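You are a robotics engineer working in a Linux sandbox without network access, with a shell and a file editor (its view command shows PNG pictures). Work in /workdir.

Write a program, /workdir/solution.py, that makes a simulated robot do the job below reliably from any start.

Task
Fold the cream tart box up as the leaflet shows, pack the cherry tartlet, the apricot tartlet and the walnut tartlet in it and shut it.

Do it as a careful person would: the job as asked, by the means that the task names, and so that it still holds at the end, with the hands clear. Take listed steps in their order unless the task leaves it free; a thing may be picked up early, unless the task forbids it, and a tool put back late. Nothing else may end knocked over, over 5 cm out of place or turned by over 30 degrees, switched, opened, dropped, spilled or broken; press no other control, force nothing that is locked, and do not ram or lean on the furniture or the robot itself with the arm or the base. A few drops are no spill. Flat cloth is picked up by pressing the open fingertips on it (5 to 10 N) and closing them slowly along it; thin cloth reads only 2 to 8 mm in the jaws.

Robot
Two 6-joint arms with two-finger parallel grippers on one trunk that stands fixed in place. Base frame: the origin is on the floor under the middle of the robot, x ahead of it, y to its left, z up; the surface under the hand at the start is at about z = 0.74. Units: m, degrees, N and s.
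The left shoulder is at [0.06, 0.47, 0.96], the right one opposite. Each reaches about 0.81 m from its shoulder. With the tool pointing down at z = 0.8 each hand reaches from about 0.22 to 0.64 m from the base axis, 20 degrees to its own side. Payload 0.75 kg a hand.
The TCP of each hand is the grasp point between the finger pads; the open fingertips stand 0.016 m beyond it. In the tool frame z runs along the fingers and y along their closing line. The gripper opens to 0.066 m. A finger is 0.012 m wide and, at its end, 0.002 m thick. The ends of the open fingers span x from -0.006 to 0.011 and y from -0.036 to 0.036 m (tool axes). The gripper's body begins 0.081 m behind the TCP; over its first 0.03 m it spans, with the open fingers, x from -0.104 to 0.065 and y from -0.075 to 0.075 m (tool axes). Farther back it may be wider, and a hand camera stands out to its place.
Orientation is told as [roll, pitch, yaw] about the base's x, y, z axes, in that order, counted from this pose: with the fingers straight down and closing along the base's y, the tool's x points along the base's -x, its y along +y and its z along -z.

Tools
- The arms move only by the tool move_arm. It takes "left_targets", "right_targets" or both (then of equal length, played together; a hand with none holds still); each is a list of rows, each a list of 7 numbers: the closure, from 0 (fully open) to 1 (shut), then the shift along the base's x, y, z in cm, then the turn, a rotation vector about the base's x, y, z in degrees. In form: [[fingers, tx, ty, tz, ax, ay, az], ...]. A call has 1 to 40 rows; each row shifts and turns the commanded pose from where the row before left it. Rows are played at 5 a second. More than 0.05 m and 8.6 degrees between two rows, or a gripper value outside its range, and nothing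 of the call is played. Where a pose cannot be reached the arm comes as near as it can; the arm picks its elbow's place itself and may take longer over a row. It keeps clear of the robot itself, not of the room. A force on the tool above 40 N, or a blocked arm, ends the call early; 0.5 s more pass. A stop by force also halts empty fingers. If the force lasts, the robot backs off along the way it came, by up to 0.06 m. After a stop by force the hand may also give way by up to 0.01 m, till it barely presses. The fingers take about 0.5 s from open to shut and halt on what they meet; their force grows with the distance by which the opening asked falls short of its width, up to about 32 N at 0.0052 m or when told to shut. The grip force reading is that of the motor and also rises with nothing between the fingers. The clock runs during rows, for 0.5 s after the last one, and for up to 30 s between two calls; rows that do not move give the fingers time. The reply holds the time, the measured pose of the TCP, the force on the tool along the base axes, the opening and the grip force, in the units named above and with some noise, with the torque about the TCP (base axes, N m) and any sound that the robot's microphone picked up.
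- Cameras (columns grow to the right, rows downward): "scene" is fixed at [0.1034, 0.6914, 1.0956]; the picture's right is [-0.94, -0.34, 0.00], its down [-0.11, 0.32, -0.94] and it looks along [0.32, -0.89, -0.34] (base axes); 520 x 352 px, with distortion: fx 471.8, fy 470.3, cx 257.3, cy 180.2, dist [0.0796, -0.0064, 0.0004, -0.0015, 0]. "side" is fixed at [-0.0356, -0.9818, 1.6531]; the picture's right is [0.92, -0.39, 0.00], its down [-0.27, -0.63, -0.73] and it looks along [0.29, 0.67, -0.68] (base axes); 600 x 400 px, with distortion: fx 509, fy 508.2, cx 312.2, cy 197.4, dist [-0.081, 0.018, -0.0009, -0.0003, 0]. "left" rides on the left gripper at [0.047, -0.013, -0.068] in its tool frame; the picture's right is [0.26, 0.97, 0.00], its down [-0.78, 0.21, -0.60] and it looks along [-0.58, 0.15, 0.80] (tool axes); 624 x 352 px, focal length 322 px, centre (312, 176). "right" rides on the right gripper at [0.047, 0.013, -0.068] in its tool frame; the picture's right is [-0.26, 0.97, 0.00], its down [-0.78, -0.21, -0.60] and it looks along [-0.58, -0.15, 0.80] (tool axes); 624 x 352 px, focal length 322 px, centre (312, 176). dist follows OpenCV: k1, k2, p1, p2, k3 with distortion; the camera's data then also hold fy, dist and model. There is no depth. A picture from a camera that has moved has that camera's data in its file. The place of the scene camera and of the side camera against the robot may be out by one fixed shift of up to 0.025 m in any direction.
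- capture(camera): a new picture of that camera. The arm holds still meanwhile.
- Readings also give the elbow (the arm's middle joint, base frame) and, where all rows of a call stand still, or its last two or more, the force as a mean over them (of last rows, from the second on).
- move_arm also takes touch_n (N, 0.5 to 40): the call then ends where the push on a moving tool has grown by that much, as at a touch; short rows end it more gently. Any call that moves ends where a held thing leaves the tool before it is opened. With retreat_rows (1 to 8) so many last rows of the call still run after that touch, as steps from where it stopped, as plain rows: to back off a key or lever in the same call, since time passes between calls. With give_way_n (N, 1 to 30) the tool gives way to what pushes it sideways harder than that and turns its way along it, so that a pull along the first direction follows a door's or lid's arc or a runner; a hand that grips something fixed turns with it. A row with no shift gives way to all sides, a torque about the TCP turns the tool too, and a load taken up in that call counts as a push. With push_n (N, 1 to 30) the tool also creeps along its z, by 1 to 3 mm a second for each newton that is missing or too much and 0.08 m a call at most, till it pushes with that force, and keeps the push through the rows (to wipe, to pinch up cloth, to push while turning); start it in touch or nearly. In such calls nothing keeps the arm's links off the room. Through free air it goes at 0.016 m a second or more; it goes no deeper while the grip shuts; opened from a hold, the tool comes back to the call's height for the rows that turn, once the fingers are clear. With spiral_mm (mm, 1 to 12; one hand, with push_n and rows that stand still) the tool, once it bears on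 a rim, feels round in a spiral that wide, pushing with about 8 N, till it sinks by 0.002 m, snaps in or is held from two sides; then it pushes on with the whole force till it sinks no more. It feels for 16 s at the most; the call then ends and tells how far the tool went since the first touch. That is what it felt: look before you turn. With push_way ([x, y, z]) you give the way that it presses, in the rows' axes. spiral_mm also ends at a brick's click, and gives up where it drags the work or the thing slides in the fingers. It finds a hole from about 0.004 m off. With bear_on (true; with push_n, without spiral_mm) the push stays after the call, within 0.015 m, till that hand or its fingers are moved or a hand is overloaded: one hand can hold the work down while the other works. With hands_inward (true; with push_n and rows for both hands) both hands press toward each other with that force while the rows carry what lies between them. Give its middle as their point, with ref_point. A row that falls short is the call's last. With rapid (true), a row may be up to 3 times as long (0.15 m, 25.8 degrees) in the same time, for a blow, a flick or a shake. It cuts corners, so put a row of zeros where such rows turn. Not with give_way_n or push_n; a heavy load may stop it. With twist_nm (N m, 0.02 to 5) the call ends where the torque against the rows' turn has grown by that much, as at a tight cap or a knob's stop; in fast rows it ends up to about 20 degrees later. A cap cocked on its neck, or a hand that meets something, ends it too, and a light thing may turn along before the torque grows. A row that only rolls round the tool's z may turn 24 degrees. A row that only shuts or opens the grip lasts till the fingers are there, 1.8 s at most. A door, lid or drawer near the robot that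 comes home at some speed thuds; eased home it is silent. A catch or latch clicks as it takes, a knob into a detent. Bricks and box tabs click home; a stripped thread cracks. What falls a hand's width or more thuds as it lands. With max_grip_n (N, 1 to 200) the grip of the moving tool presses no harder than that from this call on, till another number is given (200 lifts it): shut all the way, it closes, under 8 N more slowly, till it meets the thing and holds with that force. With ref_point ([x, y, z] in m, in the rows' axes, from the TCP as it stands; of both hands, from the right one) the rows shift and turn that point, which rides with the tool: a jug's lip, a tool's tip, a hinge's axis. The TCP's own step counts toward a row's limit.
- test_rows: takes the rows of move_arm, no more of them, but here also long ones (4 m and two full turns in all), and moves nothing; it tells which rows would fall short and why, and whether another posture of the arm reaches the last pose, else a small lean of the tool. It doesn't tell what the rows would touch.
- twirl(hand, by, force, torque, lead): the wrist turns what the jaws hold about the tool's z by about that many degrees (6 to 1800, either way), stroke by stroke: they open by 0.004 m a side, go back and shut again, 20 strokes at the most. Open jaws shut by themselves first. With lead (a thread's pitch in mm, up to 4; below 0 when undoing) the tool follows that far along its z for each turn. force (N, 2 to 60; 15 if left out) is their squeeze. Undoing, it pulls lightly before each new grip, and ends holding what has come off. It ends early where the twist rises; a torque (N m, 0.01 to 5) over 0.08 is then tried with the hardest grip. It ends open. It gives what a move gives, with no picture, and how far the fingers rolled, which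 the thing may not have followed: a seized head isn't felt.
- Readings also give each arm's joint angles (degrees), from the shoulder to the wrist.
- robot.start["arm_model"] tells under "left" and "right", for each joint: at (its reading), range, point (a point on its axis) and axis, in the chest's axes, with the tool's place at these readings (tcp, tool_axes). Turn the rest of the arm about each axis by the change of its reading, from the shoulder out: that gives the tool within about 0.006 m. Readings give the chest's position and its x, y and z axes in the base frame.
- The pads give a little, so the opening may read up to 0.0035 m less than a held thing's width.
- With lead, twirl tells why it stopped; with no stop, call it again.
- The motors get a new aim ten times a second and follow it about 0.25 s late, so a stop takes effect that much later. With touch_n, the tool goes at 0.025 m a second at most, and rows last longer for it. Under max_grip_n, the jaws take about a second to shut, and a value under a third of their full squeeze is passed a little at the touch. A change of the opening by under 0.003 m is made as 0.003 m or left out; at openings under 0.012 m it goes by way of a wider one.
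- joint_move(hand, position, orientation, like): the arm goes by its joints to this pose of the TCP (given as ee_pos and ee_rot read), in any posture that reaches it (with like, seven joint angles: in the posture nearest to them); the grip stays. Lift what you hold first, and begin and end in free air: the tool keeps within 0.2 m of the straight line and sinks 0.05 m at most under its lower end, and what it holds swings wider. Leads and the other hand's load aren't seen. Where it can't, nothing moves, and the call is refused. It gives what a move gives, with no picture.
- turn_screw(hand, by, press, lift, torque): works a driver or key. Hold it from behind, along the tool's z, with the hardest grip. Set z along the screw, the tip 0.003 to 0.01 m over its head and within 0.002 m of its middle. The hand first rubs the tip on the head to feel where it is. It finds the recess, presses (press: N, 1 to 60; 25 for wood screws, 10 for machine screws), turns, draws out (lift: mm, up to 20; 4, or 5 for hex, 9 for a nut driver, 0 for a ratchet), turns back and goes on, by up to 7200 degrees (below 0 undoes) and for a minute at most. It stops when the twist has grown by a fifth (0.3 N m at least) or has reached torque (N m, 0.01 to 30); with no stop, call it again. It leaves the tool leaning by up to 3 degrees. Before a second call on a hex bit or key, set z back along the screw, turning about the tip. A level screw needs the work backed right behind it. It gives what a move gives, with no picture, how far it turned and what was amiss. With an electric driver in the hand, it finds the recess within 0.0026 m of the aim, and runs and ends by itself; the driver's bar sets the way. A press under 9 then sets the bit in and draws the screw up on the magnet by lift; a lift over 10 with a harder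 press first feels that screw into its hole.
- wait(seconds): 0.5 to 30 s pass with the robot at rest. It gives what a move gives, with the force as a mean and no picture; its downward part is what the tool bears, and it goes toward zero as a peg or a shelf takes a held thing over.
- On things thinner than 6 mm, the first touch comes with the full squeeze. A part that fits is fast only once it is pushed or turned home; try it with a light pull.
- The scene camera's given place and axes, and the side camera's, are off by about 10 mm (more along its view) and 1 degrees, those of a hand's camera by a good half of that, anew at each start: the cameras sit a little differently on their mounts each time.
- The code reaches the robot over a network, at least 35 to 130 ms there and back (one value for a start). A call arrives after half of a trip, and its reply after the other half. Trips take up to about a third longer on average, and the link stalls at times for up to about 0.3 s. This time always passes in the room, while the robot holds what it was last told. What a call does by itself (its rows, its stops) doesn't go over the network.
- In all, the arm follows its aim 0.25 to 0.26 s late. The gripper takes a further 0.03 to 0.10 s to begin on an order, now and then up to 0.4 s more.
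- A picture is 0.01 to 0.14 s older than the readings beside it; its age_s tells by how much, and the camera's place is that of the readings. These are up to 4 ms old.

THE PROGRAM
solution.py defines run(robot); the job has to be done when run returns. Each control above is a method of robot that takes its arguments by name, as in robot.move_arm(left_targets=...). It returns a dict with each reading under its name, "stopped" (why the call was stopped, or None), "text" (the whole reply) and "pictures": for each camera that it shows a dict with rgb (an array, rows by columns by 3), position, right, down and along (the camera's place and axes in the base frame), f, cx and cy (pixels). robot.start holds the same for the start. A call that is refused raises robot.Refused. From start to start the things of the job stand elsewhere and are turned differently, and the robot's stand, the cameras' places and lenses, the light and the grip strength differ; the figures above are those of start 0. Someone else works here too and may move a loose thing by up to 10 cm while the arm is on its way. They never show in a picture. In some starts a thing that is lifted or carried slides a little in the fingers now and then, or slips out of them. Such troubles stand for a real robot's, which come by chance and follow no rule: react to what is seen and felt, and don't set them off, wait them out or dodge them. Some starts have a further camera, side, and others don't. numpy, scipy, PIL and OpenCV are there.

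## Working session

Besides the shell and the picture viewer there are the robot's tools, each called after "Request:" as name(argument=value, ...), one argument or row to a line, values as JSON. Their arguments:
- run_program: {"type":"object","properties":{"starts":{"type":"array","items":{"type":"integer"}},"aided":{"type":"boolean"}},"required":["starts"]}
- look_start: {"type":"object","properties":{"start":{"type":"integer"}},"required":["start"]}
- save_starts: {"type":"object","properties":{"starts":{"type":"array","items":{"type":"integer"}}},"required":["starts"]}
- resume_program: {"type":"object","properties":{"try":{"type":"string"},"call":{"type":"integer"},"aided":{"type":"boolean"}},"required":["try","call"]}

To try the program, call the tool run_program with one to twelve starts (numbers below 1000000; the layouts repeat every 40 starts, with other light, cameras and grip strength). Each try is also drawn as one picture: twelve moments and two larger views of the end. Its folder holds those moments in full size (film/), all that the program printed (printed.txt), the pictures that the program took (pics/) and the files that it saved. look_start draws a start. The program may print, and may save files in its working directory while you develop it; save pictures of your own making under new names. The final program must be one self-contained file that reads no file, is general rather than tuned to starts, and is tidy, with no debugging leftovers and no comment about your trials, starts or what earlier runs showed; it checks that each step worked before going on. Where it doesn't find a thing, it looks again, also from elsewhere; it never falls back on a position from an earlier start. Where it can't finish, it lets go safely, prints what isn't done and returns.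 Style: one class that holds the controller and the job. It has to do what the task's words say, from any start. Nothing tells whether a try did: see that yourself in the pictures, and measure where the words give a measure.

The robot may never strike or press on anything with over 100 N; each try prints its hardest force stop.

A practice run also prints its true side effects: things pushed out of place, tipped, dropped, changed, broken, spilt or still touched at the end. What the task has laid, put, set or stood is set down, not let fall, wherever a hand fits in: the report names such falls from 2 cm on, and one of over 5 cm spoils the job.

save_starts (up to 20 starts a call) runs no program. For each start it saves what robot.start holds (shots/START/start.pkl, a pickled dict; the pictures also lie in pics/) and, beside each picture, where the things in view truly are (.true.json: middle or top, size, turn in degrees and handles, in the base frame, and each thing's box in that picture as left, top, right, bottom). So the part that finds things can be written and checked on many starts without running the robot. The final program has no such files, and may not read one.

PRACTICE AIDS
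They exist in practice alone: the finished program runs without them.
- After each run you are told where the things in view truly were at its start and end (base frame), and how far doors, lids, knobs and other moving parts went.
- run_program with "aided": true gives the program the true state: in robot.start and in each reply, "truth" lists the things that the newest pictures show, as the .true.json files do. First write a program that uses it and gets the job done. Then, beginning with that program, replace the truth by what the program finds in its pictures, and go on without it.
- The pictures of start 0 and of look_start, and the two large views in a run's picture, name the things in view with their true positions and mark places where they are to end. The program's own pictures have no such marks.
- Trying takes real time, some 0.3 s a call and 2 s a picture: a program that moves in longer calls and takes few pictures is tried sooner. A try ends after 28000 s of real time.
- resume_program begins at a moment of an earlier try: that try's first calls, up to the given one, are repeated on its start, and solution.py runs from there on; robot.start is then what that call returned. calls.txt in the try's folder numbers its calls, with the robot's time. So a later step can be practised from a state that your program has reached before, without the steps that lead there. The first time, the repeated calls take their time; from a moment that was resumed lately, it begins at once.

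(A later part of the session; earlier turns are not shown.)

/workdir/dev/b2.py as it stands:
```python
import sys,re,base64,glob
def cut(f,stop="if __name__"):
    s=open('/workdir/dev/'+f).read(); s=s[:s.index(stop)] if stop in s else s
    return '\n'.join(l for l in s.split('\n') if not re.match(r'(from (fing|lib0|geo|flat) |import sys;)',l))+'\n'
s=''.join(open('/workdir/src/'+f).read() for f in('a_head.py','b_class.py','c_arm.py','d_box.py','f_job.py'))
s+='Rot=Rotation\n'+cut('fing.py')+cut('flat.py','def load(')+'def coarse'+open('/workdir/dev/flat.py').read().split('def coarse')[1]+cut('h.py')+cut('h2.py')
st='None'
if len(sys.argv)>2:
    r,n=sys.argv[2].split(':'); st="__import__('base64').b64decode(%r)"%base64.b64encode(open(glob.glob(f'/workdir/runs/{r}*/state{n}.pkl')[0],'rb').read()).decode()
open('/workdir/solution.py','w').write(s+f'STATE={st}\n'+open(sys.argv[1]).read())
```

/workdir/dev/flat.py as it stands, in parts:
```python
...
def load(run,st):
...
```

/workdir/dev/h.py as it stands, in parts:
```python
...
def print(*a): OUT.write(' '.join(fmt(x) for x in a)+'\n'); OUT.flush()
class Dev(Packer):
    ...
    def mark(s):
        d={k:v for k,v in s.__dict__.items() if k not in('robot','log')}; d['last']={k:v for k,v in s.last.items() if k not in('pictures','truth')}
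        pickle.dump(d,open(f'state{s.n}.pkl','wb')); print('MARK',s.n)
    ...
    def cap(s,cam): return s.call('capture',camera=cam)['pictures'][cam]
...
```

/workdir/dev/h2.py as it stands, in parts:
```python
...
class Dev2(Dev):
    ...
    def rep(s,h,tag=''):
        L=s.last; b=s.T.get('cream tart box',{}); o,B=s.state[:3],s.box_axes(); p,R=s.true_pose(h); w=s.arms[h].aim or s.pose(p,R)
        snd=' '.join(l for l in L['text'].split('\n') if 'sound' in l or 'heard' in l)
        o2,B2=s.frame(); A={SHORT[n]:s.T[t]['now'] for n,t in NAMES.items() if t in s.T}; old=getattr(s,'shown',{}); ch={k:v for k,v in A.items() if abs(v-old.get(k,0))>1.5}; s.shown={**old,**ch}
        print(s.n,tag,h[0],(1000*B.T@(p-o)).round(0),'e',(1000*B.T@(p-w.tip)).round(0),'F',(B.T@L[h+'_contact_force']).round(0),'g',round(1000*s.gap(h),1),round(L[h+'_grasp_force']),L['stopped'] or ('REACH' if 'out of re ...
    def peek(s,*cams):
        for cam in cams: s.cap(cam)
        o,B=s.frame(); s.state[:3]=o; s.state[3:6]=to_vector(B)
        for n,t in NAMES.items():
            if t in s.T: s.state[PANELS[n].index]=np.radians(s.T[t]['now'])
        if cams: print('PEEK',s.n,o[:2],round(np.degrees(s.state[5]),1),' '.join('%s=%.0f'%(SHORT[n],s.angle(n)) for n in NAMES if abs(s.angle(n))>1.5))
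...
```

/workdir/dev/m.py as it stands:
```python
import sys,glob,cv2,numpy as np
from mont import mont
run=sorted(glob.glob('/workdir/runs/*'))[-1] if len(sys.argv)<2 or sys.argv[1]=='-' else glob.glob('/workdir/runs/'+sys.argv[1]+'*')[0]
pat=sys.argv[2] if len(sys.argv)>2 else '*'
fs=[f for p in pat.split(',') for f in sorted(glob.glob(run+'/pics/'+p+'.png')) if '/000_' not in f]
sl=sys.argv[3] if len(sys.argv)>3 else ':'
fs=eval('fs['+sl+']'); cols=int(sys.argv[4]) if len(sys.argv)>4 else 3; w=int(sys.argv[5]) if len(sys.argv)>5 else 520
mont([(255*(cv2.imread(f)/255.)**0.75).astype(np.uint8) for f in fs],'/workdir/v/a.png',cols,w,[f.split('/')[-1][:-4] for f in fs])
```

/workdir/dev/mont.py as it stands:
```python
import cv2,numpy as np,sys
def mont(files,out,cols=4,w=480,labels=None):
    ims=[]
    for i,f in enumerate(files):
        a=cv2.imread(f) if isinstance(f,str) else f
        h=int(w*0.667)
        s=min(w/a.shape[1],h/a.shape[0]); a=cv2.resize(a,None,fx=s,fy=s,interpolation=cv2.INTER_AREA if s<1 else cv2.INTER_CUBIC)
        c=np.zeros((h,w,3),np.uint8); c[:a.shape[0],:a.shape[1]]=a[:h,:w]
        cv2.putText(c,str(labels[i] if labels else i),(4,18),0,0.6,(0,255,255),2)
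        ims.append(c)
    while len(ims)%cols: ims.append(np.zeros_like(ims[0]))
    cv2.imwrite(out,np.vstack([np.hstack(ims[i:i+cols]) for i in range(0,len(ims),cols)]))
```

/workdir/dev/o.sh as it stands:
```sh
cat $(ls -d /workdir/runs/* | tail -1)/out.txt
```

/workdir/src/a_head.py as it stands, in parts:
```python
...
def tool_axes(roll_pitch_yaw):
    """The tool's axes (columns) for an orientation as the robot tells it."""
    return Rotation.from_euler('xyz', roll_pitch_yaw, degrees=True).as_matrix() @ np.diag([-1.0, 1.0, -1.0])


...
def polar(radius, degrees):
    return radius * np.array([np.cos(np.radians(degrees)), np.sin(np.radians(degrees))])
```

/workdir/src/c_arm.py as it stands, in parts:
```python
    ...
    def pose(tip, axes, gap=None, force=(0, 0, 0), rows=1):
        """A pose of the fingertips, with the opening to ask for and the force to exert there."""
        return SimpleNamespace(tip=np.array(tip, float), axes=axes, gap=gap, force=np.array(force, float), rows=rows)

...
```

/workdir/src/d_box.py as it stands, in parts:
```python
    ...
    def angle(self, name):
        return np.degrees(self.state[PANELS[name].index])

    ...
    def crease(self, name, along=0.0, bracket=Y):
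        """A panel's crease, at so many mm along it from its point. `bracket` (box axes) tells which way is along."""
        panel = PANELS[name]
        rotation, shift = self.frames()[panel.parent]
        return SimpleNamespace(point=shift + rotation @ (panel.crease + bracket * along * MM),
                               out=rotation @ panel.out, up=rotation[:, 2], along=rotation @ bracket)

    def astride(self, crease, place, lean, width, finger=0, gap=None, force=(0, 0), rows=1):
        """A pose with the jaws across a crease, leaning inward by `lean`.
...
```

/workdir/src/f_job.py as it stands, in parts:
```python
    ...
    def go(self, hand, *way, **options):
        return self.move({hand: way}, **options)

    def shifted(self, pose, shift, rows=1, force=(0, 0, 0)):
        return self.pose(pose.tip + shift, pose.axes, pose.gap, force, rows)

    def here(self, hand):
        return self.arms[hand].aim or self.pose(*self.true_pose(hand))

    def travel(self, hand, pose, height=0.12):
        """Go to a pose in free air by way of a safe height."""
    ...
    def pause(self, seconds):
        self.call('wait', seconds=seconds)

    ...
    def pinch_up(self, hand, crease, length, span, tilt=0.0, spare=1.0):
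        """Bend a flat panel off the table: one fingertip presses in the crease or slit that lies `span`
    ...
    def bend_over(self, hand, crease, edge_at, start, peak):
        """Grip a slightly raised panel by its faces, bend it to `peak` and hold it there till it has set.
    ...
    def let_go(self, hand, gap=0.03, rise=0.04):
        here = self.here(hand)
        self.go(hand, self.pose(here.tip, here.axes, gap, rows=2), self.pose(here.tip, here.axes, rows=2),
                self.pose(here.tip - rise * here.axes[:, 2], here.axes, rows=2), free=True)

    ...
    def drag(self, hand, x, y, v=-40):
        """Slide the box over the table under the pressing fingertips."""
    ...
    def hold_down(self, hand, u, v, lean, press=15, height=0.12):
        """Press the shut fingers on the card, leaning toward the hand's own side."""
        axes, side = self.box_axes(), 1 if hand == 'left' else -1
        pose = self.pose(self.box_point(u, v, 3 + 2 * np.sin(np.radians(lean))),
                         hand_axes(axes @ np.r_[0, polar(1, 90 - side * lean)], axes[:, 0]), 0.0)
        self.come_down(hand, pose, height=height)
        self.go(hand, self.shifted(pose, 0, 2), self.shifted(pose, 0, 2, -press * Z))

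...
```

View /workdir/start0/pics/000_side.png

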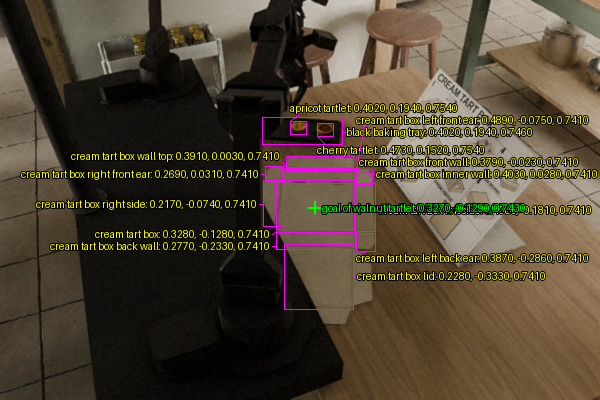

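```bash
cd /workdir; cat runs/042*/out.txt; echo; cat runs/041*/out.txt | tail -22; python3 - <<'E'
import pickle,glob
L=pickle.load(open(glob.glob('/workdir/runs/042*/log.pkl')[0],'rb'))
for t in L[-1]['L']['truth']: print(t)
E
```

```text
141  l [0 160 22] e [0 1 -1] F [1 -3 0] g 2.1 20   | [0 1 0]  
142  l [-1 155 40] e [-1 2 -4] F [0 2 -7] g 2.1 19   | [0 1 0]  FW=18 IW=50
143  l [-1 140 62] e [-1 3 -4] F [-3 9 -2] g 2.3 20   | [0 2 0]  FW=42 IW=36
144  l [-1 115 77] e [-1 2 -2] F [-4 11 0] g 2.5 20   | [0 2 0]  FW=68 WT=1 IW=20
145  l [-1 91 80] e [-1 3 -2] F [-4 15 2] g 2.5 20   | [1 2 0]  FW=92 IW=-0 ffe=98 nfe=98
147  l [-1 128 72] e [-1 1 -1] F [2 -6 -1] g 2.1 19   | [1 2 0]  FW=58 IW=20 ffe=87 nfe=86
PEEK 149 [0.33 -0.122] 7.1 FW=52 WT=2 IW=20 fs=80 ffe=87 fbe=86 ns=80 nfe=86 nbe=86
MARK 149
151  l [2 149 61] e [2 -1 1] F [-2 5 1] g 40.1 0   | [-1 0 0]  FW=54 WT=3 IW=23
152  l [1 129 63] e [1 -1 0] F [-2 4 2] g 40.1 0   | [-1 0 0]  FW=66 IW=26
153  l [3 115 56] e [3 0 1] F [-1 5 2] g 40.1 0   | [-1 0 0]  FW=78 IW=28
154  l [4 104 49] e [4 -3 7] F [-1 5 8] g 40.5 1   | [-1 0 0]  FW=89 WT=5 IW=34 ffe=89 nfe=89
155  l [4 102 51] e [4 -2 5] F [-2 3 -2] g 29.8 0   | [-1 0 0]  
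156  l [3 88 52] e [3 0 3] F [-3 12 4] g 29.3 0   | [-1 0 0]  FW=102 WT=11 IW=41 fs=71 ffe=142 ns=73 nfe=149
157  l [3 69 53] e [3 -7 9] F [-1 9 6] g 29.6 0   | [-1 0 0]  WT=13 IW=64 ffe=145 ns=70 nfe=145
MARK 158
159  l [3 67 54] e [3 -11 17] F [-2 10 12] g 25.3 3   | [-1 0 0]  
160  l [3 69 53] e [3 -14 22] F [-2 7 15] g 19.4 6   | [-1 0 0]  FW=105 IW=66 fs=69 ffe=152 nfe=152
161  l [4 73 56] e [4 -14 31] F [1 -7 12] g 0.0 24   | [0 0 0]  IW=48 fs=64 ffe=143 ns=64 nfe=143
MARK 162
MARK 162

137  r [2 -25 4] e [10 -11 0] F [-4 -11 27] g 0.0 8   | [2 20 0]  
PEEK 138 [0.329 -0.124] 6.9 WT=4 IW=60 fs=80 ffe=86 fbe=86 ns=80 nfe=85 nbe=86
MARK 138
142  l [1 159 16] e [1 0 0] F [-2 6 2] g 0.0 26   | [0 1 0]  IW=64
143  l [1 148 33] e [1 -4 4] F [0 3 -3] g 0.0 26   | [0 1 0]  FW=7 WT=7 IW=84
144  l [0 143 42] e [0 -3 3] F [1 2 -2] g 0.0 26   | [0 2 0]  IW=91
145  l [-3 130 56] e [-3 -5 5] F [0 0 -3] g 0.0 26   | [0 2 0]  FW=0 WT=3 IW=63
146  l [-4 116 62] e [-4 -4 2] F [-1 4 2] g 0.0 26   | [0 2 0]  
147  l [-3 101 64] e [-3 -3 -1] F [-1 4 2] g 0.0 25   | [0 2 0]  
148  l [-4 85 64] e [-4 -2 -1] F [0 6 1] g 0.0 26   | [0 2 0]  
149  l [-4 73 60] e [-4 0 -3] F [-2 5 1] g 0.0 26   | [0 2 0]  
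MARK 150
151  l [-6 75 46] e [-6 4 -10] F [-2 6 0] g 0.0 26   | [0 2 0]  
152  l [-4 80 35] e [-4 8 -13] F [0 -1 1] g 0.0 26   | [0 2 0]  
153  l [-4 80 35] e [-4 8 -13] F [0 -1 2] g 0.0 26   | [0 2 0]  
154  l [-2 112 87] e [-2 1 -1] F [1 -6 -3] g 0.0 26   | [0 2 0]  
PEEK 155 [0.329 -0.122] 7.0 WT=3 IW=61 fs=80 ffe=86 fbe=86 ns=80 nfe=85 nbe=86
MARK 155
{'name': 'cream tart box', 'centre': [0.33, -0.122, 0.741], 'size': [0.195, 0.183, 0.003], 'yaw': -173.0, 'tilt': 0, 'foot_top_z': [0.74, 0.743]}
{'name': 'cherry tartlet', 'centre': [0.416, 0.274, 0.754], 'size': [0.05, 0.05, 0.019], 'yaw': -110.0, 'tilt': 0, 'foot_top_z': [0.745, 0.764]}
{'name': 'cream tart box inside', 'top': [0.33, -0.124, 0.743], 'size': [0.168, 0.146], 'yaw': -173.0}
{'name': 'apricot tartlet', 'centre': [0.492, 0.242, 0.754], 'size': [0.05, 0.05, 0.019], 'yaw': -70.0, 'tilt': 0, 'foot_top_z': [0.745, 0.764]}
{'name': 'walnut tartlet', 'centre': [0.567, 0.21, 0.754], 'size': [0.05, 0.05, 0.019], 'yaw': -30.0, 'tilt': 0, 'foot_top_z': [0.745, 0.764]}
{'name': 'cream tart box wall top', 'centre': [0.32, -0.047, 0.793], 'moves': 'turns', 'axis': [0.99, 0.12, 0.0], 'pivot': [0.32, -0.045, 0.789], 'now': 12.1, 'shut_open': [90.0, 0.0]}
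{'name': 'cream tart box inner wall', 'centre': [0.323, -0.072, 0.801], 'handles': [[0.325, -0.088, 0.805]], 'moves': 'turns', 'axis': [0.99, 0.12, 0.0], 'pivot': [0.321, -0.048, 0.795], 'now': 48.4, 'shut_open': [90.0, 0.0]}
{'name': 'cream tart box front wall', 'centre': [0.319, -0.038, 0.766], 'moves': 'turns', 'axis': [0.99, 0.12, 0.0], 'pivot': [0.318, -0.031, 0.741], 'now': 106.4, 'shut_open': [90.0, 0.0]}
{'name': 'cream tart box back wall', 'centre': [0.344, -0.238, 0.742], 'moves': 'turns', 'axis': [-0.99, -0.12, 0.0], 'pivot': [0.341, -0.213, 0.741], 'now': 0.0, 'shut_open': [90.0, 0.0]}
{'name': 'cream tart box left back ear', 'centre': [0.423, -0.201, 0.776], 'handles': [[0.399, -0.206, 0.776]], 'moves': 'turns', 'axis': [-0.43, -0.05, -0.9], 'pivot': [0.448, -0.196, 0.765], 'now': 86.1, 'shut_open': [90.0, 0.0]}
{'name': 'cream tart box left front ear', 'centre': [0.414, -0.046, 0.772], 'handles': [[0.399, -0.067, 0.768]], 'moves': 'turns', 'axis': [0.43, 0.05, 0.9], 'pivot': [0.427, -0.021, 0.765], 'now': 143.4, 'shut_open': [90.0, 0.0]}
{'name': 'cream tart box right back ear', 'centre': [0.258, -0.221, 0.776], 'handles': [[0.279, -0.22, 0.781]], 'moves': 'turns', 'axis': [-0.43, -0.05, 0.9], 'pivot': [0.232, -0.223, 0.765], 'now': 85.9, 'shut_open': [90.0, 0.0]}
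{'name': 'cream tart box right front ear', 'centre': [0.23, -0.069, 0.772], 'handles': [[0.246, -0.085, 0.774]], 'moves': 'turns', 'axis': [0.43, 0.05, -0.9], 'pivot': [0.211, -0.047, 0.765], 'now': 143.4, 'shut_open': [90.0, 0.0]}
{'name': 'cream tart box left side', 'centre': [0.437, -0.109, 0.764], 'moves': 'turns', 'axis': [0.12, -0.99, 0.0], 'pivot': [0.426, -0.11, 0.741], 'now': 64.5, 'shut_open': [90.0, 0.0]}
{'name': 'cream tart box right side', 'centre': [0.222, -0.135, 0.764], 'moves': 'turns', 'axis': [-0.12, 0.99, 0.0], 'pivot': [0.233, -0.134, 0.741], 'now': 64.5, 'shut_open': [90.0, 0.0]}
{'name': 'cream tart box lid', 'centre': [0.357, -0.348, 0.742], 'moves': 'turns', 'axis': [-0.99, -0.12, 0.0], 'pivot': [0.347, -0.262, 0.742], 'now': -0.0, 'shut_open': [90.0, 0.0]}
```

```bash
cd /workdir; cat > dev/e23.py <<'E'
@guard
def run(c):
    h='right'; c.peek()
    if not c.bend_over(h,c.crease('inner wall',0,X),lambda a:polar(46.4,a),20,137): return
    c.let_go(h); c.peek('side'); c.mark()
    c.drag(h,0.32,-0.125); c.peek(); c.hold_down(h,0,-45,30,18,height=0.05); c.peek('side'); c.mark()
    cr=c.crease('front wall',0,X); h='left'
    roll=c.angle('wall top')+c.angle('inner wall')
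    def tip(b,roll,r): return polar(56.9,b)+polar(r,b+roll)+polar(3,b+roll-90)
    def P(b,roll,n,t,lean=-42,rows=3): return c.astride(cr,tip(b,roll,13),lean,0,0,0,polar(-n,b)+polar(t,b+90),rows)
    first=P(0,roll,0,0); c.travel(h,c.shifted(first,0.015*cr.out+0.005*Z),0.11); c.go(h,first,hold=1)
    c.go(h,P(0,roll+20,8,0),hold=1)
    for b,t in((10,3),(20,3),(35,3),(50,3),(65,3),(80,3),(86,3)): c.go(h,P(b,roll+25,8,t),hold=1)
    c.cap(h); c.pause(8); c.rep(h)
    c.go(h,P(52,roll,0,0,rows=5)); c.go(h,c.shifted(c.here(h),0.02*(cr.out+Z)),free=True); c.peek('side'); c.mark()
E
python3 dev/b2.py dev/e23.py 040:120
```

```text
(no output)
```

Request:
resume_program(
  try="040_start8",
  call=120,
  aided=true,
)

```text
start 8: the program ran to its end; ended at 363 s after 30 calls; force stops 0; side effects: tart box is still touched; picture: runs/043_start8/film.png
truly, at the start (base frame, m): cream tart box middle [0.391, -0.061, 0.741], turned 169.0 degrees; cherry tartlet middle [0.416, 0.274, 0.754], turned -110.0 degrees; cream tart box inside top [0.391, -0.063, 0.743], turned 169.0 degrees; apricot tartlet middle [0.492, 0.242, 0.754], turned -70.0 degrees; walnut tartlet middle [0.567, 0.21, 0.754], turned -30.0 degrees; cream tart box right side middle [0.271, -0.039, 0.741], turned to 0.0 degrees (shut 90.0, open 0.0); cream tart box back wall middle [0.37, -0.176, 0.741], turned to -0.0 degrees (shut 90.0, open 0.0); black baking tray middle [0.492, 0.242, 0.746], turned -110.0 degrees; cream tart box right back ear middle [0.25, -0.153, 0.741], turned to 0.0 degrees (shut 90.0, open 0.0); cream tart box inner wall middle [0.423, 0.109, 0.741], turned to 0.0 degrees (shut 90.0, open 0.0); cream tart box front wall middle [0.413, 0.054, 0.741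], turned to -0.0 degrees (shut 90.0, open 0.0); cream tart box right front ear middle [0.292, 0.077, 0.741], turned to -0.0 degrees (shut 90.0, open 0.0); cream tart box left side middle [0.512, -0.083, 0.741], turned to 0.0 degrees (shut 90.0, open 0.0); cream tart box wall top middle [0.418, 0.082, 0.741], turned to -0.0 degrees (shut 90.0, open 0.0); cream tart box left back ear middle [0.491, -0.198, 0.741], turned to 0.0 degrees (shut 90.0, open 0.0); cream tart box lid middle [0.35, -0.285, 0.741], turned to 0.0 degrees (shut 90.0, open 0.0)
truly, at the end (base frame, m): cream tart box middle [0.331, -0.13, 0.741], turned -173.0 degrees; cherry tartlet middle [0.416, 0.274, 0.754], turned -110.0 degrees; cream tart box inside top [0.331, -0.132, 0.743], turned -173.0 degrees; apricot tartlet middle [0.492, 0.242, 0.754], turned -70.0 degrees; walnut tartlet middle [0.567, 0.21, 0.754], turned -30.0 degrees; cream tart box inner wall middle [0.312, 0.022, 0.766], turned to 76.4 degrees (shut 90.0, open 0.0); cream tart box back wall middle [0.346, -0.246, 0.741], turned to 0.0 degrees (shut 90.0, open 0.0); cream tart box left back ear middle [0.416, -0.21, 0.771], turned to 86.1 degrees (shut 90.0, open 0.0); cream tart box right back ear middle [0.269, -0.229, 0.771], turned to 86.0 degrees (shut 90.0, open 0.0); cream tart box wall top middle [0.313, 0.014, 0.742], turned to 0.7 degrees (shut 90.0, open 0.0); cream tart box front wall middle [0.316, -0.014, 0.742], turned to 0.2 degrees (shut 90.0, open 0.0); cream tart box left front ear middle [0.392, -0.031, 0.771], turned to 85.8 degrees (shut 90.0, open 0.0); cream tart box left side middle [0.432, -0.117, 0.766], turned to 80.1 degrees (shut 90.0, open 0.0); cream tart box right front ear middle [0.247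, -0.05, 0.771], turned to 85.5 degrees (shut 90.0, open 0.0); cream tart box right side middle [0.23, -0.143, 0.766], turned to 80.2 degrees (shut 90.0, open 0.0); cream tart box lid middle [0.36, -0.357, 0.741], turned to -0.0 degrees (shut 90.0, open 0.0)
truly, parts that move: cream tart box right side turns from 90 (shut) to 0 (open) degrees: 0 at the start, 0 to 80.4 on the way, 80.2 at the end; cream tart box back wall turns from 90 (shut) to 0 (open) degrees: -0 at the start, -0.1 to 0.1 on the way, 0 at the end; cream tart box right back ear turns from 90 (shut) to 0 (open) degrees: 0 at the start, 0 to 86.6 on the way, 86 at the end; cream tart box inner wall turns from 90 (shut) to 0 (open) degrees: 0 at the start, 0 to 129.7 on the way, 76.4 at the end; cream tart box front wall turns from 90 (shut) to 0 (open) degrees: -0 at the start, -0.4 to 6.9 on the way, 0.2 at the end; cream tart box right front ear turns from 90 (shut) to 0 (open) degrees: -0 at the start, -0 to 86.2 on the way, 85.5 at the end; cream tart box left side turns from 90 (shut) to 0 (open) degrees: 0 at the start, 0 to 80.5 on the way, 80.1 at the end; cream tart box wall top turns from 90 (shut) to 0 (open) degrees: -0 at the start, -1.4 to 8.5 on the way, 0.7 at the end
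```

```bash
cd /workdir; sh dev/o.sh
```

```text
123  r [1 129 27] e [1 4 5] F [2 1 6] g 2.1 26   | [1 6 1]  WT=8 IW=129
125  r [1 155 36] e [1 4 4] F [-3 -4 3] g 1.9 25   | [-2 4 0]  WT=0 IW=84
PEEK 127 [0.373 -0.242] 3.9 IW=76 fs=80 ffe=86 fbe=86 ns=80 nfe=86 nbe=86
MARK 127
130  r [-38 76 4] e [7 -4 1] F [-1 -10 17] g 40.3 1   | [-36 112 3]  IW=76
134  r [1 -45 5] e [1 0 1] F [-7 -4 26] g 0.0 8   | [0 1 0]  
PEEK 135 [0.331 -0.13] 7.1 IW=76 fs=80 ffe=86 fbe=86 ns=80 nfe=86 nbe=86
MARK 135
137  l [3 154 11] e [3 0 -2] F [-2 5 3] g 0.0 26   | [0 0 0]  
138  l [-3 143 17] e [-3 -7 3] F [-1 7 2] g 0.0 25   | [0 0 0]  WT=4 IW=110
139  l [-4 135 33] e [-4 -11 8] F [1 1 -4] g 0.0 26   | [0 0 0]  FW=7
140  l [-5 131 39] e [-5 -10 5] F [0 3 -3] g 0.0 26   | [0 0 0]  
141  l [-7 123 49] e [-7 -8 4] F [0 0 -3] g 0.0 26   | [0 0 0]  FW=0 WT=1 IW=101
142  l [-8 112 53] e [-8 -7 -1] F [-2 4 2] g 0.0 26   | [0 0 0]  IW=76
143  l [-9 101 53] e [-9 -3 -6] F [-1 3 3] g 0.0 26   | [0 0 0]  
144  l [-7 90 50] e [-7 2 -11] F [-2 6 1] g 0.0 25   | [0 0 0]  
145  l [-7 84 48] e [-7 2 -12] F [-2 5 3] g 0.0 26   | [0 0 0]  
147  l [-7 84 48] e [-7 2 -12] F [-2 5 2] g 0.0 26   | [0 0 0]  
148  l [2 122 56] e [2 1 -2] F [2 -5 -3] g 0.0 26   | [0 0 0]  
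PEEK 150 [0.331 -0.13] 7.1 IW=76 fs=80 ffe=86 fbe=86 ns=80 nfe=86 nbe=86
MARK 150
MARK 150
```

```bash
cd /workdir; cat > dev/e24.py <<'E'
@guard
def run(c):
    cr=c.crease('front wall',0,X); h='left'
    def pt(b,phi,r): return polar(56.9,b)+polar(r,phi)
    def G(b,phi,gap=None,f=0,rows=2): return c.astride(cr,pt(b,phi,22),phi-90,0,0,gap,polar(f,b+90),rows)
    first=G(0,77,30); c.travel(h,c.shifted(first,-0.04*first.axes[:,2]),0.08); c.go(h,first,hold=1,free=True)
    c.go(h,G(0,77,0.5),hold=2,max_grip_n=20)
    c.go(h,G(20,82,None,3,3),G(45,88,None,2,3),G(66,92,None,2,3))
    c.pause(6); c.go(h,G(38,86,None,0,5)); c.let_go(h); c.peek('side'); c.mark()
    cr=c.crease('front wall',0,X)
    def P(b,roll,lean,w=None,f=0,rows=3,gap=None):
        tip=pt(b,b+roll,27)+polar(2.5,b+roll-90)
        if w is None: w=(tip[1]*np.cos(np.radians(b))/np.sin(np.radians(b))*0.7+1.5-tip[0])/np.cos(np.radians(lean))
        return c.astride(cr,tip,lean,w,-1,gap,polar(f,b+roll+90),rows)
    b,roll=c.angle('front wall'),c.angle('wall top')+c.angle('inner wall'); first=P(b,roll,-36,42)
    c.travel(h,c.shifted(first,0.02*cr.out),0.12); c.go(h,first,hold=1)
    for a in((55,62,-38,42,1),(72,75,-40,42,2),(83,95,-40,42,3),(84,115,-28,None,2)): c.go(h,P(*a))
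    c.cap(h); c.mark()
    for a in((85,135,-18),(87,155,-8)): c.go(h,P(*a))
    c.go(h,P(88,175,-2,10,gap=0),hold=4,max_grip_n=200); c.cap(h); c.mark()
E
python3 dev/b2.py dev/e24.py 043:135
```

```text
(no output)
```

Request:
resume_program(
  try="043_start8",
  call=135,
  aided=true,
)

```text
start 8: the program ran to its end; ended at 368 s after 19 calls; force stops 0; side effects: tart box is still touched; tart box front is still touched; tart box inner is still touched; picture: runs/044_start8/film.png
truly, at the start (base frame, m): cream tart box middle [0.391, -0.061, 0.741], turned 169.0 degrees; cherry tartlet middle [0.416, 0.274, 0.754], turned -110.0 degrees; cream tart box inside top [0.391, -0.063, 0.743], turned 169.0 degrees; apricot tartlet middle [0.492, 0.242, 0.754], turned -70.0 degrees; walnut tartlet middle [0.567, 0.21, 0.754], turned -30.0 degrees; cream tart box right side middle [0.271, -0.039, 0.741], turned to 0.0 degrees (shut 90.0, open 0.0); cream tart box back wall middle [0.37, -0.176, 0.741], turned to -0.0 degrees (shut 90.0, open 0.0); black baking tray middle [0.492, 0.242, 0.746], turned -110.0 degrees; cream tart box right back ear middle [0.25, -0.153, 0.741], turned to 0.0 degrees (shut 90.0, open 0.0); cream tart box inner wall middle [0.423, 0.109, 0.741], turned to 0.0 degrees (shut 90.0, open 0.0); cream tart box front wall middle [0.413, 0.054, 0.741], turned to -0.0 degrees (shut 90.0, open 0.0); cream tart box right front ear middle [0.292, 0.077, 0.741], turned to -0.0 degrees (shut 90.0, open 0.0); cream tart box left side middle [0.512, -0.083, 0.741], turned to 0.0 degrees (shut 90.0, open 0.0); cream tart box wall top middle [0.418, 0.082, 0.741], turned to -0.0 degrees (shut 90.0, open 0.0); cream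 tart box left back ear middle [0.491, -0.198, 0.741], turned to 0.0 degrees (shut 90.0, open 0.0); cream tart box lid middle [0.35, -0.285, 0.741], turned to 0.0 degrees (shut 90.0, open 0.0)
truly, at the end (base frame, m): cream tart box middle [0.331, -0.13, 0.741], turned -173.0 degrees; cherry tartlet middle [0.416, 0.274, 0.754], turned -110.0 degrees; cream tart box inside top [0.332, -0.132, 0.743], turned -173.0 degrees; apricot tartlet middle [0.492, 0.242, 0.754], turned -70.0 degrees; walnut tartlet middle [0.567, 0.21, 0.754], turned -30.0 degrees; cream tart box wall top middle [0.32, -0.04, 0.795], turned to 13.6 degrees (shut 90.0, open 0.0); cream tart box inner wall middle [0.322, -0.057, 0.78], turned to 124.1 degrees (shut 90.0, open 0.0); cream tart box front wall middle [0.32, -0.039, 0.767], turned to 90.0 degrees (shut 90.0, open 0.0); cream tart box back wall middle [0.346, -0.246, 0.741], turned to 0.0 degrees (shut 90.0, open 0.0); cream tart box left front ear middle [0.39, -0.034, 0.769], turned to 89.6 degrees (shut 90.0, open 0.0); cream tart box left back ear middle [0.414, -0.21, 0.769], turned to 86.1 degrees (shut 90.0, open 0.0); cream tart box right front ear middle [0.25, -0.051, 0.769], turned to 89.6 degrees (shut 90.0, open 0.0); cream tart box right back ear middle [0.271, -0.229, 0.769], turned to 86.0 degrees (shut 90.0, open 0.0); cream tart box left side middle [0.43, -0.118, 0.767], turned to 85.0 degrees (shut 90.0, open 0.0); cream tart box right side middle [0.232, -0.143, 0.767], turned to 85.0 degrees (shut 90.0, open 0.0); cream tart box lid middle [0.36, -0.357, 0.741], turned to -0.0 degrees (shut 90.0, open 0.0)
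truly, parts that move: cream tart box right side turns from 90 (shut) to 0 (open) degrees: 0 at the start, 0 to 86.6 on the way, 85 at the end; cream tart box back wall turns from 90 (shut) to 0 (open) degrees: -0 at the start, -0 to 0.1 on the way, 0 at the end; cream tart box right back ear turns from 90 (shut) to 0 (open) degrees: 0 at the start, 0 to 86.3 on the way, 86 at the end; cream tart box inner wall turns from 90 (shut) to 0 (open) degrees: 0 at the start, 0 to 129.7 on the way, 124.1 at the end; cream tart box front wall turns from 90 (shut) to 0 (open) degrees: -0 at the start, -0.1 to 90.1 on the way, 90 at the end; cream tart box right front ear turns from 90 (shut) to 0 (open) degrees: -0 at the start, -0 to 109 on the way, 89.6 at the end; cream tart box left side turns from 90 (shut) to 0 (open) degrees: 0 at the start, 0 to 86.7 on the way, 85 at the end; cream tart box wall top turns from 90 (shut) to 0 (open) degrees: -0 at the start, -1.5 to 13.6 on the way, 13.6 at the end
```

```bash
cd /workdir; sh dev/o.sh
```

```text
138  l [0 154 22] e [0 1 -1] F [2 -5 0] g 2.1 21   | [0 0 0]  
139  l [0 116 73] e [0 2 -2] F [-4 14 0] g 2.3 21   | [0 0 0]  FW=63 WT=-2 IW=33
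141  l [0 138 58] e [0 0 -1] F [2 -7 -2] g 2.1 20   | [0 0 0]  FW=38 IW=51
PEEK 143 [0.331 -0.13] 7.1 FW=34 WT=-2 IW=53 fs=80 ffe=86 fbe=86 ns=80 nfe=86 nbe=86
MARK 143
145  l [0 160 48] e [0 0 0] F [-2 5 2] g 42.0 0   | [0 0 0]  FW=34 IW=56
146  l [-1 130 60] e [-1 -1 0] F [-3 5 2] g 42.0 0   | [0 0 0]  FW=46 WT=2 IW=75
147  l [0 104 56] e [0 0 -2] F [-2 7 3] g 42.4 2   | [0 0 0]  FW=58 WT=4 IW=88
148  l [2 90 45] e [2 2 -2] F [-3 9 6] g 42.8 2   | [0 0 0]  FW=68 IW=99
149  l [1 84 45] e [1 0 0] F [0 6 8] g 31.4 8   | [0 0 0]  FW=83 WT=0 IW=106 fs=84 ffe=104 ns=84 nfe=103
MARK 150
151  l [1 81 46] e [1 -4 7] F [-2 7 6] g 29.8 18   | [0 0 0]  FW=87 fs=87 ffe=110 ns=87 nfe=109
152  l [1 83 43] e [1 -4 8] F [-3 8 7] g 19.6 16   | [0 0 0]  FW=90 WT=6 IW=122 fs=84 ffe=90 ns=84 nfe=90
153  l [1 85 41] e [1 -8 10] F [-1 5 5] g 16.7 26   | [0 0 0]  WT=14 IW=124
MARK 154
MARK 154
```

```bash
cd /workdir; python3 dev/m.py - '*' ':' 2 624; ls runs/044*/film runs/044*/pics
```

```text
runs/044_start8/film:
00_295s.png
01_295s.png
02_314s.png
03_314s.png
04_314s.png
05_334s.png
06_334s.png
07_352s.png
08_352s.png
09_352s.png
10_368s.png
11_368s.png

runs/044_start8/pics:
176_side.json
176_side.png
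185_side.json
185_side.png
192_left.json
192_left.png
196_left.json
196_left.png
```

View /workdir/v/a.png

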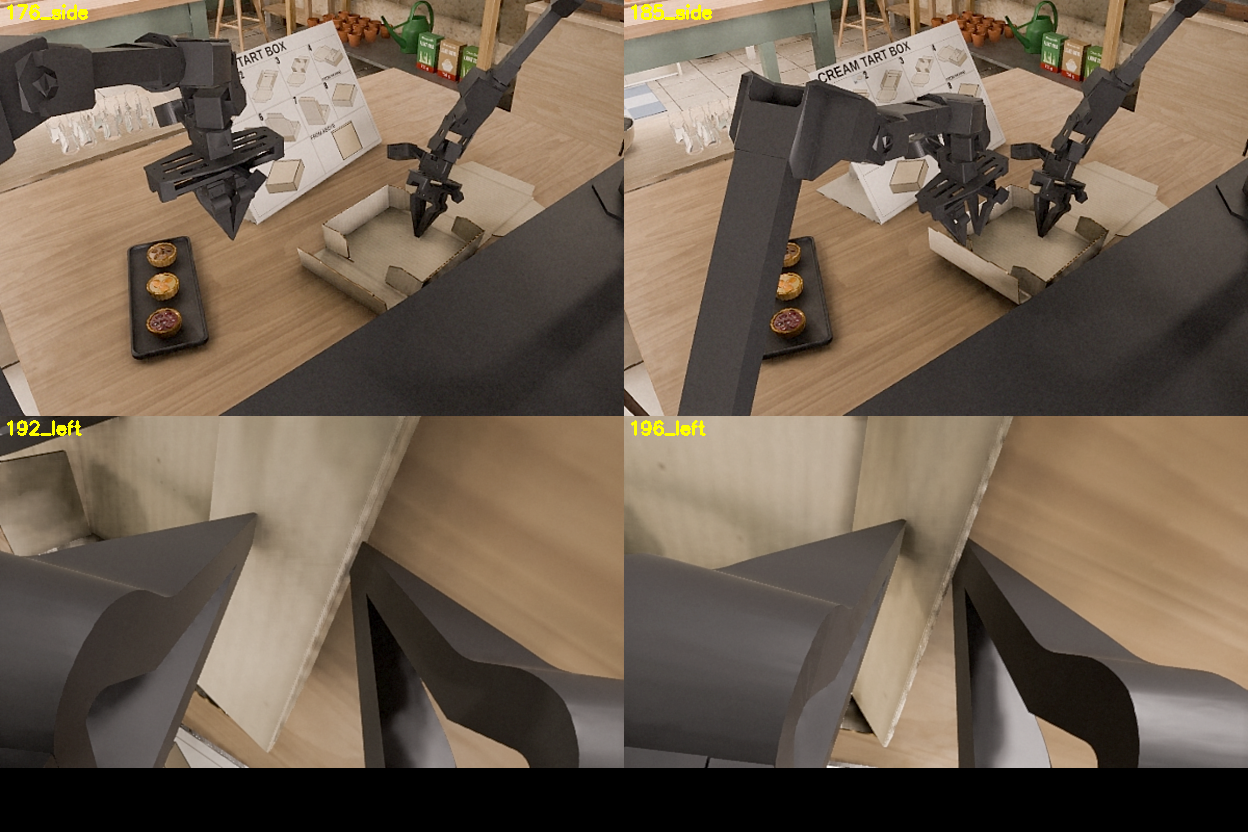

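```bash
cd /workdir; cat > dev/e25.py <<'E'
@guard
def run(c):
    h='right'; c.travel('left',c.pose([0.3,0.2,0.95],tool_axes([0,0,0]))); c.peek()
    if not c.pinch_up(h,c.crease('wall top',0,X),53.3,53.3): return
    c.peek('side'); c.mark()
    if not c.pinch_up(h,c.crease('inner wall',0,X),46.4,46.4): return
    c.peek('side'); c.mark()
E
python3 dev/b2.py dev/e25.py 039:108
```

```text
(no output)
```

Request:
resume_program(
  try="039_start8",
  call=108,
  aided=true,
)

```text
start 8: the program ran to its end; ended at 291 s after 10 calls; force stops 0; side effects: none; picture: runs/045_start8/film.png
truly, at the start (base frame, m): cream tart box middle [0.391, -0.061, 0.741], turned 169.0 degrees; cherry tartlet middle [0.416, 0.274, 0.754], turned -110.0 degrees; cream tart box inside top [0.391, -0.063, 0.743], turned 169.0 degrees; apricot tartlet middle [0.492, 0.242, 0.754], turned -70.0 degrees; walnut tartlet middle [0.567, 0.21, 0.754], turned -30.0 degrees; cream tart box right side middle [0.271, -0.039, 0.741], turned to 0.0 degrees (shut 90.0, open 0.0); cream tart box back wall middle [0.37, -0.176, 0.741], turned to -0.0 degrees (shut 90.0, open 0.0); black baking tray middle [0.492, 0.242, 0.746], turned -110.0 degrees; cream tart box right back ear middle [0.25, -0.153, 0.741], turned to 0.0 degrees (shut 90.0, open 0.0); cream tart box inner wall middle [0.423, 0.109, 0.741], turned to 0.0 degrees (shut 90.0, open 0.0); cream tart box front wall middle [0.413, 0.054, 0.741], turned to -0.0 degrees (shut 90.0, open 0.0); cream tart box right front ear middle [0.292, 0.077, 0.741], turned to -0.0 degrees (shut 90.0, open 0.0); cream tart box left side middle [0.512, -0.083, 0.741], turned to 0.0 degrees (shut 90.0, open 0.0); cream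 tart box wall top middle [0.418, 0.082, 0.741], turned to -0.0 degrees (shut 90.0, open 0.0); cream tart box left back ear middle [0.491, -0.198, 0.741], turned to 0.0 degrees (shut 90.0, open 0.0); cream tart box lid middle [0.35, -0.285, 0.741], turned to 0.0 degrees (shut 90.0, open 0.0)
truly, at the end (base frame, m): cream tart box middle [0.374, -0.245, 0.742], turned -175.0 degrees; cherry tartlet middle [0.416, 0.274, 0.754], turned -110.0 degrees; cream tart box inside top [0.374, -0.246, 0.743], turned -175.0 degrees; apricot tartlet middle [0.492, 0.242, 0.754], turned -70.0 degrees; walnut tartlet middle [0.567, 0.21, 0.754], turned -30.0 degrees; cream tart box inner wall middle [0.36, -0.072, 0.742], turned to 3.5 degrees (shut 90.0, open 0.0); cream tart box wall top middle [0.362, -0.1, 0.742], turned to -1.4 degrees (shut 90.0, open 0.0); cream tart box front wall middle [0.364, -0.128, 0.742], turned to -0.8 degrees (shut 90.0, open 0.0); cream tart box right front ear middle [0.294, -0.161, 0.772], turned to 86.0 degrees (shut 90.0, open 0.0); cream tart box left front ear middle [0.439, -0.149, 0.772], turned to 86.2 degrees (shut 90.0, open 0.0); cream tart box right side middle [0.272, -0.253, 0.767], turned to 80.3 degrees (shut 90.0, open 0.0); cream tart box left side middle [0.475, -0.237, 0.767], turned to 80.4 degrees (shut 90.0, open 0.0); cream tart box right back ear middle [0.307, -0.34, 0.771], turned to 86.4 degrees (shut 90.0, open 0.0); cream tart box left back ear middle [0.455, -0.328, 0.771], turned to 86.6 degrees (shut 90.0, open 0.0); cream tart box back wall middle [0.383, -0.361, 0.742], turned to 0.2 degrees (shut 90.0, open 0.0); black baking tray middle [0.492, 0.242, 0.746], turned -110.0 degrees
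truly, parts that move: cream tart box right side turns from 90 (shut) to 0 (open) degrees: 0 at the start, 0 to 80.4 on the way, 80.3 at the end; cream tart box back wall turns from 90 (shut) to 0 (open) degrees: -0 at the start, -0.1 to 0.2 on the way, 0.2 at the end; cream tart box right back ear turns from 90 (shut) to 0 (open) degrees: 0 at the start, 0 to 86.6 on the way, 86.4 at the end; cream tart box inner wall turns from 90 (shut) to 0 (open) degrees: 0 at the start, 0 to 3.5 on the way, 3.5 at the end; cream tart box front wall turns from 90 (shut) to 0 (open) degrees: -0 at the start, -0.8 to -0 on the way, -0.8 at the end; cream tart box right front ear turns from 90 (shut) to 0 (open) degrees: -0 at the start, -0 to 86.2 on the way, 86 at the end; cream tart box left side turns from 90 (shut) to 0 (open) degrees: 0 at the start, 0 to 80.5 on the way, 80.4 at the end; cream tart box wall top turns from 90 (shut) to 0 (open) degrees: -0 at the start, -2 to 0.1 on the way, -1.4 at the end
```

```bash
cd /workdir; sh dev/o.sh; head -8 runs/040*/out.txt
```

```text
115  r [1 176 3] e [1 0 0] F [-5 -6 4] g 53.8 0   | [0 0 0]  ns=80
116  r [0 162 4] e [0 0 1] F [4 8 -2] g 54.1 1   | [1 -7 0]  
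117  r [-5 143 4] e [-5 -11 -15] F [1 1 10] g 0.0 8   | [2 -10 2]  WT=-2 IW=3
MARK 118
115  r [-1 180 3] e [-1 1 0] F [0 0 5] g 46.7 0   | [0 0 0]  ns=80
116  r [0 165 4] e [0 0 1] F [4 8 -2] g 47.1 1   | [1 -6 0]  
117  r [-2 156 20] e [-2 -2 3] F [-6 -6 28] g 44.8 15   | [4 -9 1]  WT=2 IW=41
119  r [-1 155 6] e [0 0 0] F [1 1 0] g 0.0 0 stopped in row 3 (right hand): the held thing left the tool; the commanded pose is now the measured one  | [2 3 1]  WT=-1 IW=17
MARK 120
124  r [-1 96 70] e [-1 -1 -1] F [1 1 2] g 1.9 30   | [-1 -24 1] 6 FW=11 WT=15 IW=103 BW=4
126  r [-1 140 63] e [-1 -2 0] F [-4 -5 1] g 1.9 30   | [-3 -11 0] 5 FW=4 WT=6 IW=70
PEEK 128 [0.373 -0.257] 3.9 WT=4 IW=61 fs=80 ffe=86 fbe=86 ns=80 nfe=86 nbe=86
```

```bash
cd /workdir; cat > dev/e26.py <<'E'
@guard
def run(c):
    cr=c.crease('front wall',0,X); h='left'
    def P(b,roll,r,lean,w=None,f=0,rows=3,gap=None):
        wt=np.clip((roll-118)*1.45,3,88); tip=polar(50,b)+polar(6.9,b+wt)+polar(r,b+roll)+polar(2.2,b+roll-90); n=polar(1,b-90)
        if w is None: w=(1.5-tip@n)/(polar(1,lean)@n)
        return c.astride(cr,tip,lean,w,-1,gap,f if np.ndim(f) else polar(f,b+roll+90),rows)
    b,roll=c.angle('front wall'),c.angle('wall top')+c.angle('inner wall'); first=P(b,roll,28,-36,43)
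    c.travel(h,c.shifted(first,0.02*cr.out),0.12); c.go(h,first,hold=1)
    for a in((50,72,29,-42,43,1),(62,88,32,-45,43,2),(75,98,35,-45,None,(-1,-1)),(85,108,35,-43,None,(-1,-2)),(86,125,35,-38,None,(-1,-2))): c.go(h,P(*a),max_grip_n=200)
    c.cap(h); c.mark()
    for a in((87,142,35,-28,None,(-1,-2)),(88,160,35,-15,None,(-1,-2))): c.go(h,P(*a))
    c.go(h,P(89,178,35,-3,10,(0,-2),gap=0),hold=4); c.cap(h); c.mark()
    c.go(h,P(89,178,35,-3,10,(0,-12),gap=0),hold=2); c.go(h,P(89,178,35,-3,10,(0,-22),gap=0),hold=2);  c.mark()
E
python3 dev/b2.py dev/e26.py 044:143
```

```text
(no output)
```

Request:
resume_program(
  try="044_start8",
  call=143,
  aided=true,
)

```text
start 8: the program ran to its end; ended at 374 s after 14 calls; force stops 0; side effects: tart box is still touched; tart box front is still touched; tart box inner is still touched; picture: runs/046_start8/film.png
truly, at the start (base frame, m): cream tart box middle [0.391, -0.061, 0.741], turned 169.0 degrees; cherry tartlet middle [0.416, 0.274, 0.754], turned -110.0 degrees; cream tart box inside top [0.391, -0.063, 0.743], turned 169.0 degrees; apricot tartlet middle [0.492, 0.242, 0.754], turned -70.0 degrees; walnut tartlet middle [0.567, 0.21, 0.754], turned -30.0 degrees; cream tart box right side middle [0.271, -0.039, 0.741], turned to 0.0 degrees (shut 90.0, open 0.0); cream tart box back wall middle [0.37, -0.176, 0.741], turned to -0.0 degrees (shut 90.0, open 0.0); black baking tray middle [0.492, 0.242, 0.746], turned -110.0 degrees; cream tart box right back ear middle [0.25, -0.153, 0.741], turned to 0.0 degrees (shut 90.0, open 0.0); cream tart box inner wall middle [0.423, 0.109, 0.741], turned to 0.0 degrees (shut 90.0, open 0.0); cream tart box front wall middle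 [0.413, 0.054, 0.741], turned to -0.0 degrees (shut 90.0, open 0.0); cream tart box right front ear middle [0.292, 0.077, 0.741], turned to -0.0 degrees (shut 90.0, open 0.0); cream tart box left side middle [0.512, -0.083, 0.741], turned to 0.0 degrees (shut 90.0, open 0.0); cream tart box wall top middle [0.418, 0.082, 0.741], turned to -0.0 degrees (shut 90.0, open 0.0); cream tart box left back ear middle [0.491, -0.198, 0.741], turned to 0.0 degrees (shut 90.0, open 0.0); cream tart box lid middle [0.35, -0.285, 0.741], turned to 0.0 degrees (shut 90.0, open 0.0)
truly, at the end (base frame, m): cream tart box middle [0.332, -0.13, 0.741], turned -173.0 degrees; cherry tartlet middle [0.416, 0.274, 0.754], turned -110.0 degrees; cream tart box inside top [0.332, -0.132, 0.743], turned -173.0 degrees; apricot tartlet middle [0.492, 0.242, 0.754], turned -70.0 degrees; walnut tartlet middle [0.567, 0.21, 0.754], turned -30.0 degrees; cream tart box wall top middle [0.32, -0.043, 0.794], turned to 53.7 degrees (shut 90.0, open 0.0); cream tart box inner wall middle [0.321, -0.047, 0.771], turned to 123.3 degrees (shut 90.0, open 0.0); cream tart box front wall middle [0.32, -0.04, 0.767], turned to 90.6 degrees (shut 90.0, open 0.0); cream tart box left front ear middle [0.389, -0.034, 0.768], turned to 90.0 degrees (shut 90.0, open 0.0); cream tart box back wall middle [0.346, -0.246, 0.741], turned to 0.0 degrees (shut 90.0, open 0.0); cream tart box left back ear middle [0.413, -0.211, 0.768], turned to 86.1 degrees (shut 90.0, open 0.0); cream tart box right front ear middle [0.252, -0.052, 0.768], turned to 90.0 degrees (shut 90.0, open 0.0); cream tart box right back ear middle [0.273, -0.229, 0.768], turned to 86.0 degrees (shut 90.0, open 0.0); cream tart box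 left side middle [0.429, -0.118, 0.767], turned to 87.4 degrees (shut 90.0, open 0.0); cream tart box right side middle [0.234, -0.143, 0.767], turned to 87.4 degrees (shut 90.0, open 0.0); cream tart box lid middle [0.36, -0.357, 0.741], turned to -0.0 degrees (shut 90.0, open 0.0)
truly, parts that move: cream tart box right side turns from 90 (shut) to 0 (open) degrees: 0 at the start, 0 to 87.4 on the way, 87.4 at the end; cream tart box back wall turns from 90 (shut) to 0 (open) degrees: -0 at the start, -0 to -0 on the way, 0 at the end; cream tart box right back ear turns from 90 (shut) to 0 (open) degrees: 0 at the start, 0 to 86 on the way, 86 at the end; cream tart box inner wall turns from 90 (shut) to 0 (open) degrees: 0 at the start, 0 to 124.9 on the way, 123.3 at the end; cream tart box front wall turns from 90 (shut) to 0 (open) degrees: -0 at the start, -0 to 90.6 on the way, 90.6 at the end; cream tart box right front ear turns from 90 (shut) to 0 (open) degrees: -0 at the start, -0 to 91.4 on the way, 90 at the end; cream tart box left side turns from 90 (shut) to 0 (open) degrees: 0 at the start, 0 to 87.4 on the way, 87.4 at the end; cream tart box wall top turns from 90 (shut) to 0 (open) degrees: -0 at the start, -1.5 to 53.7 on the way, 53.7 at the end
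```

```bash
cd /workdir; sh dev/o.sh
```

```text
145  l [0 159 50] e [0 -1 1] F [-2 4 2] g 42.9 0   | [0 0 0]  FW=34 IW=57
146  l [-1 129 57] e [-1 -1 0] F [-2 6 2] g 42.9 0   | [0 0 0]  FW=47 WT=2 IW=76
147  l [0 107 53] e [0 0 -2] F [-1 5 3] g 42.9 0   | [0 0 0]  FW=56 WT=4 IW=90
148  l [1 88 46] e [1 1 -1] F [-2 10 5] g 43.5 2   | [0 0 0]  FW=73 IW=93
149  l [3 79 38] e [3 0 2] F [-2 10 7] g 44.8 2   | [0 0 0]  FW=86 IW=97 ffe=89 nfe=91
150  l [3 77 34] e [3 -1 4] F [-2 9 9] g 39.7 3   | [0 0 0]  FW=91 WT=6 IW=105 ffe=91
MARK 151
152  l [3 78 34] e [3 -2 9] F [-4 14 14] g 33.1 7   | [0 0 0]  WT=11 IW=109 fs=82 ns=82
153  l [3 80 34] e [3 -3 13] F [-3 15 15] g 27.6 24   | [0 0 0]  WT=16 IW=113
154  l [3 83 33] e [3 -4 16] F [-2 12 19] g 20.3 30   | [0 0 0]  WT=25 IW=119 fs=85 ns=85
MARK 155
156  l [3 86 30] e [3 -1 13] F [-1 8 27] g 14.1 25   | [0 0 0]  WT=37 IW=125 fs=87 ns=87
157  l [3 88 27] e [3 2 10] F [-1 9 33] g 8.7 32   | [1 0 0]  WT=54 IW=123
MARK 157
MARK 157
```

```bash
cd /workdir; cat > dev/e27.py <<'E'
@guard
def run(c):
    cr=c.crease('front wall',0,X); h='left'
    def Q(z,f,gap,lean=-3,v=-3.4,rows=3): return c.astride(cr,(v,z),lean,10,0,gap,(0,-f),rows)
    c.pause(8); c.rep(h)
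    c.go(h,Q(26,5,0)); c.go(h,Q(26,5,13),hold=3); c.go(h,Q(18,12,13),hold=2); c.go(h,Q(18,12,0),hold=4,max_grip_n=12); c.go(h,Q(10,20,0),hold=3)
    c.go(h,Q(10,20,0),hold=3,max_grip_n=200); c.cap(h); c.mark()
E
python3 dev/b2.py dev/e27.py 046:157
```

```text
(no output)
```

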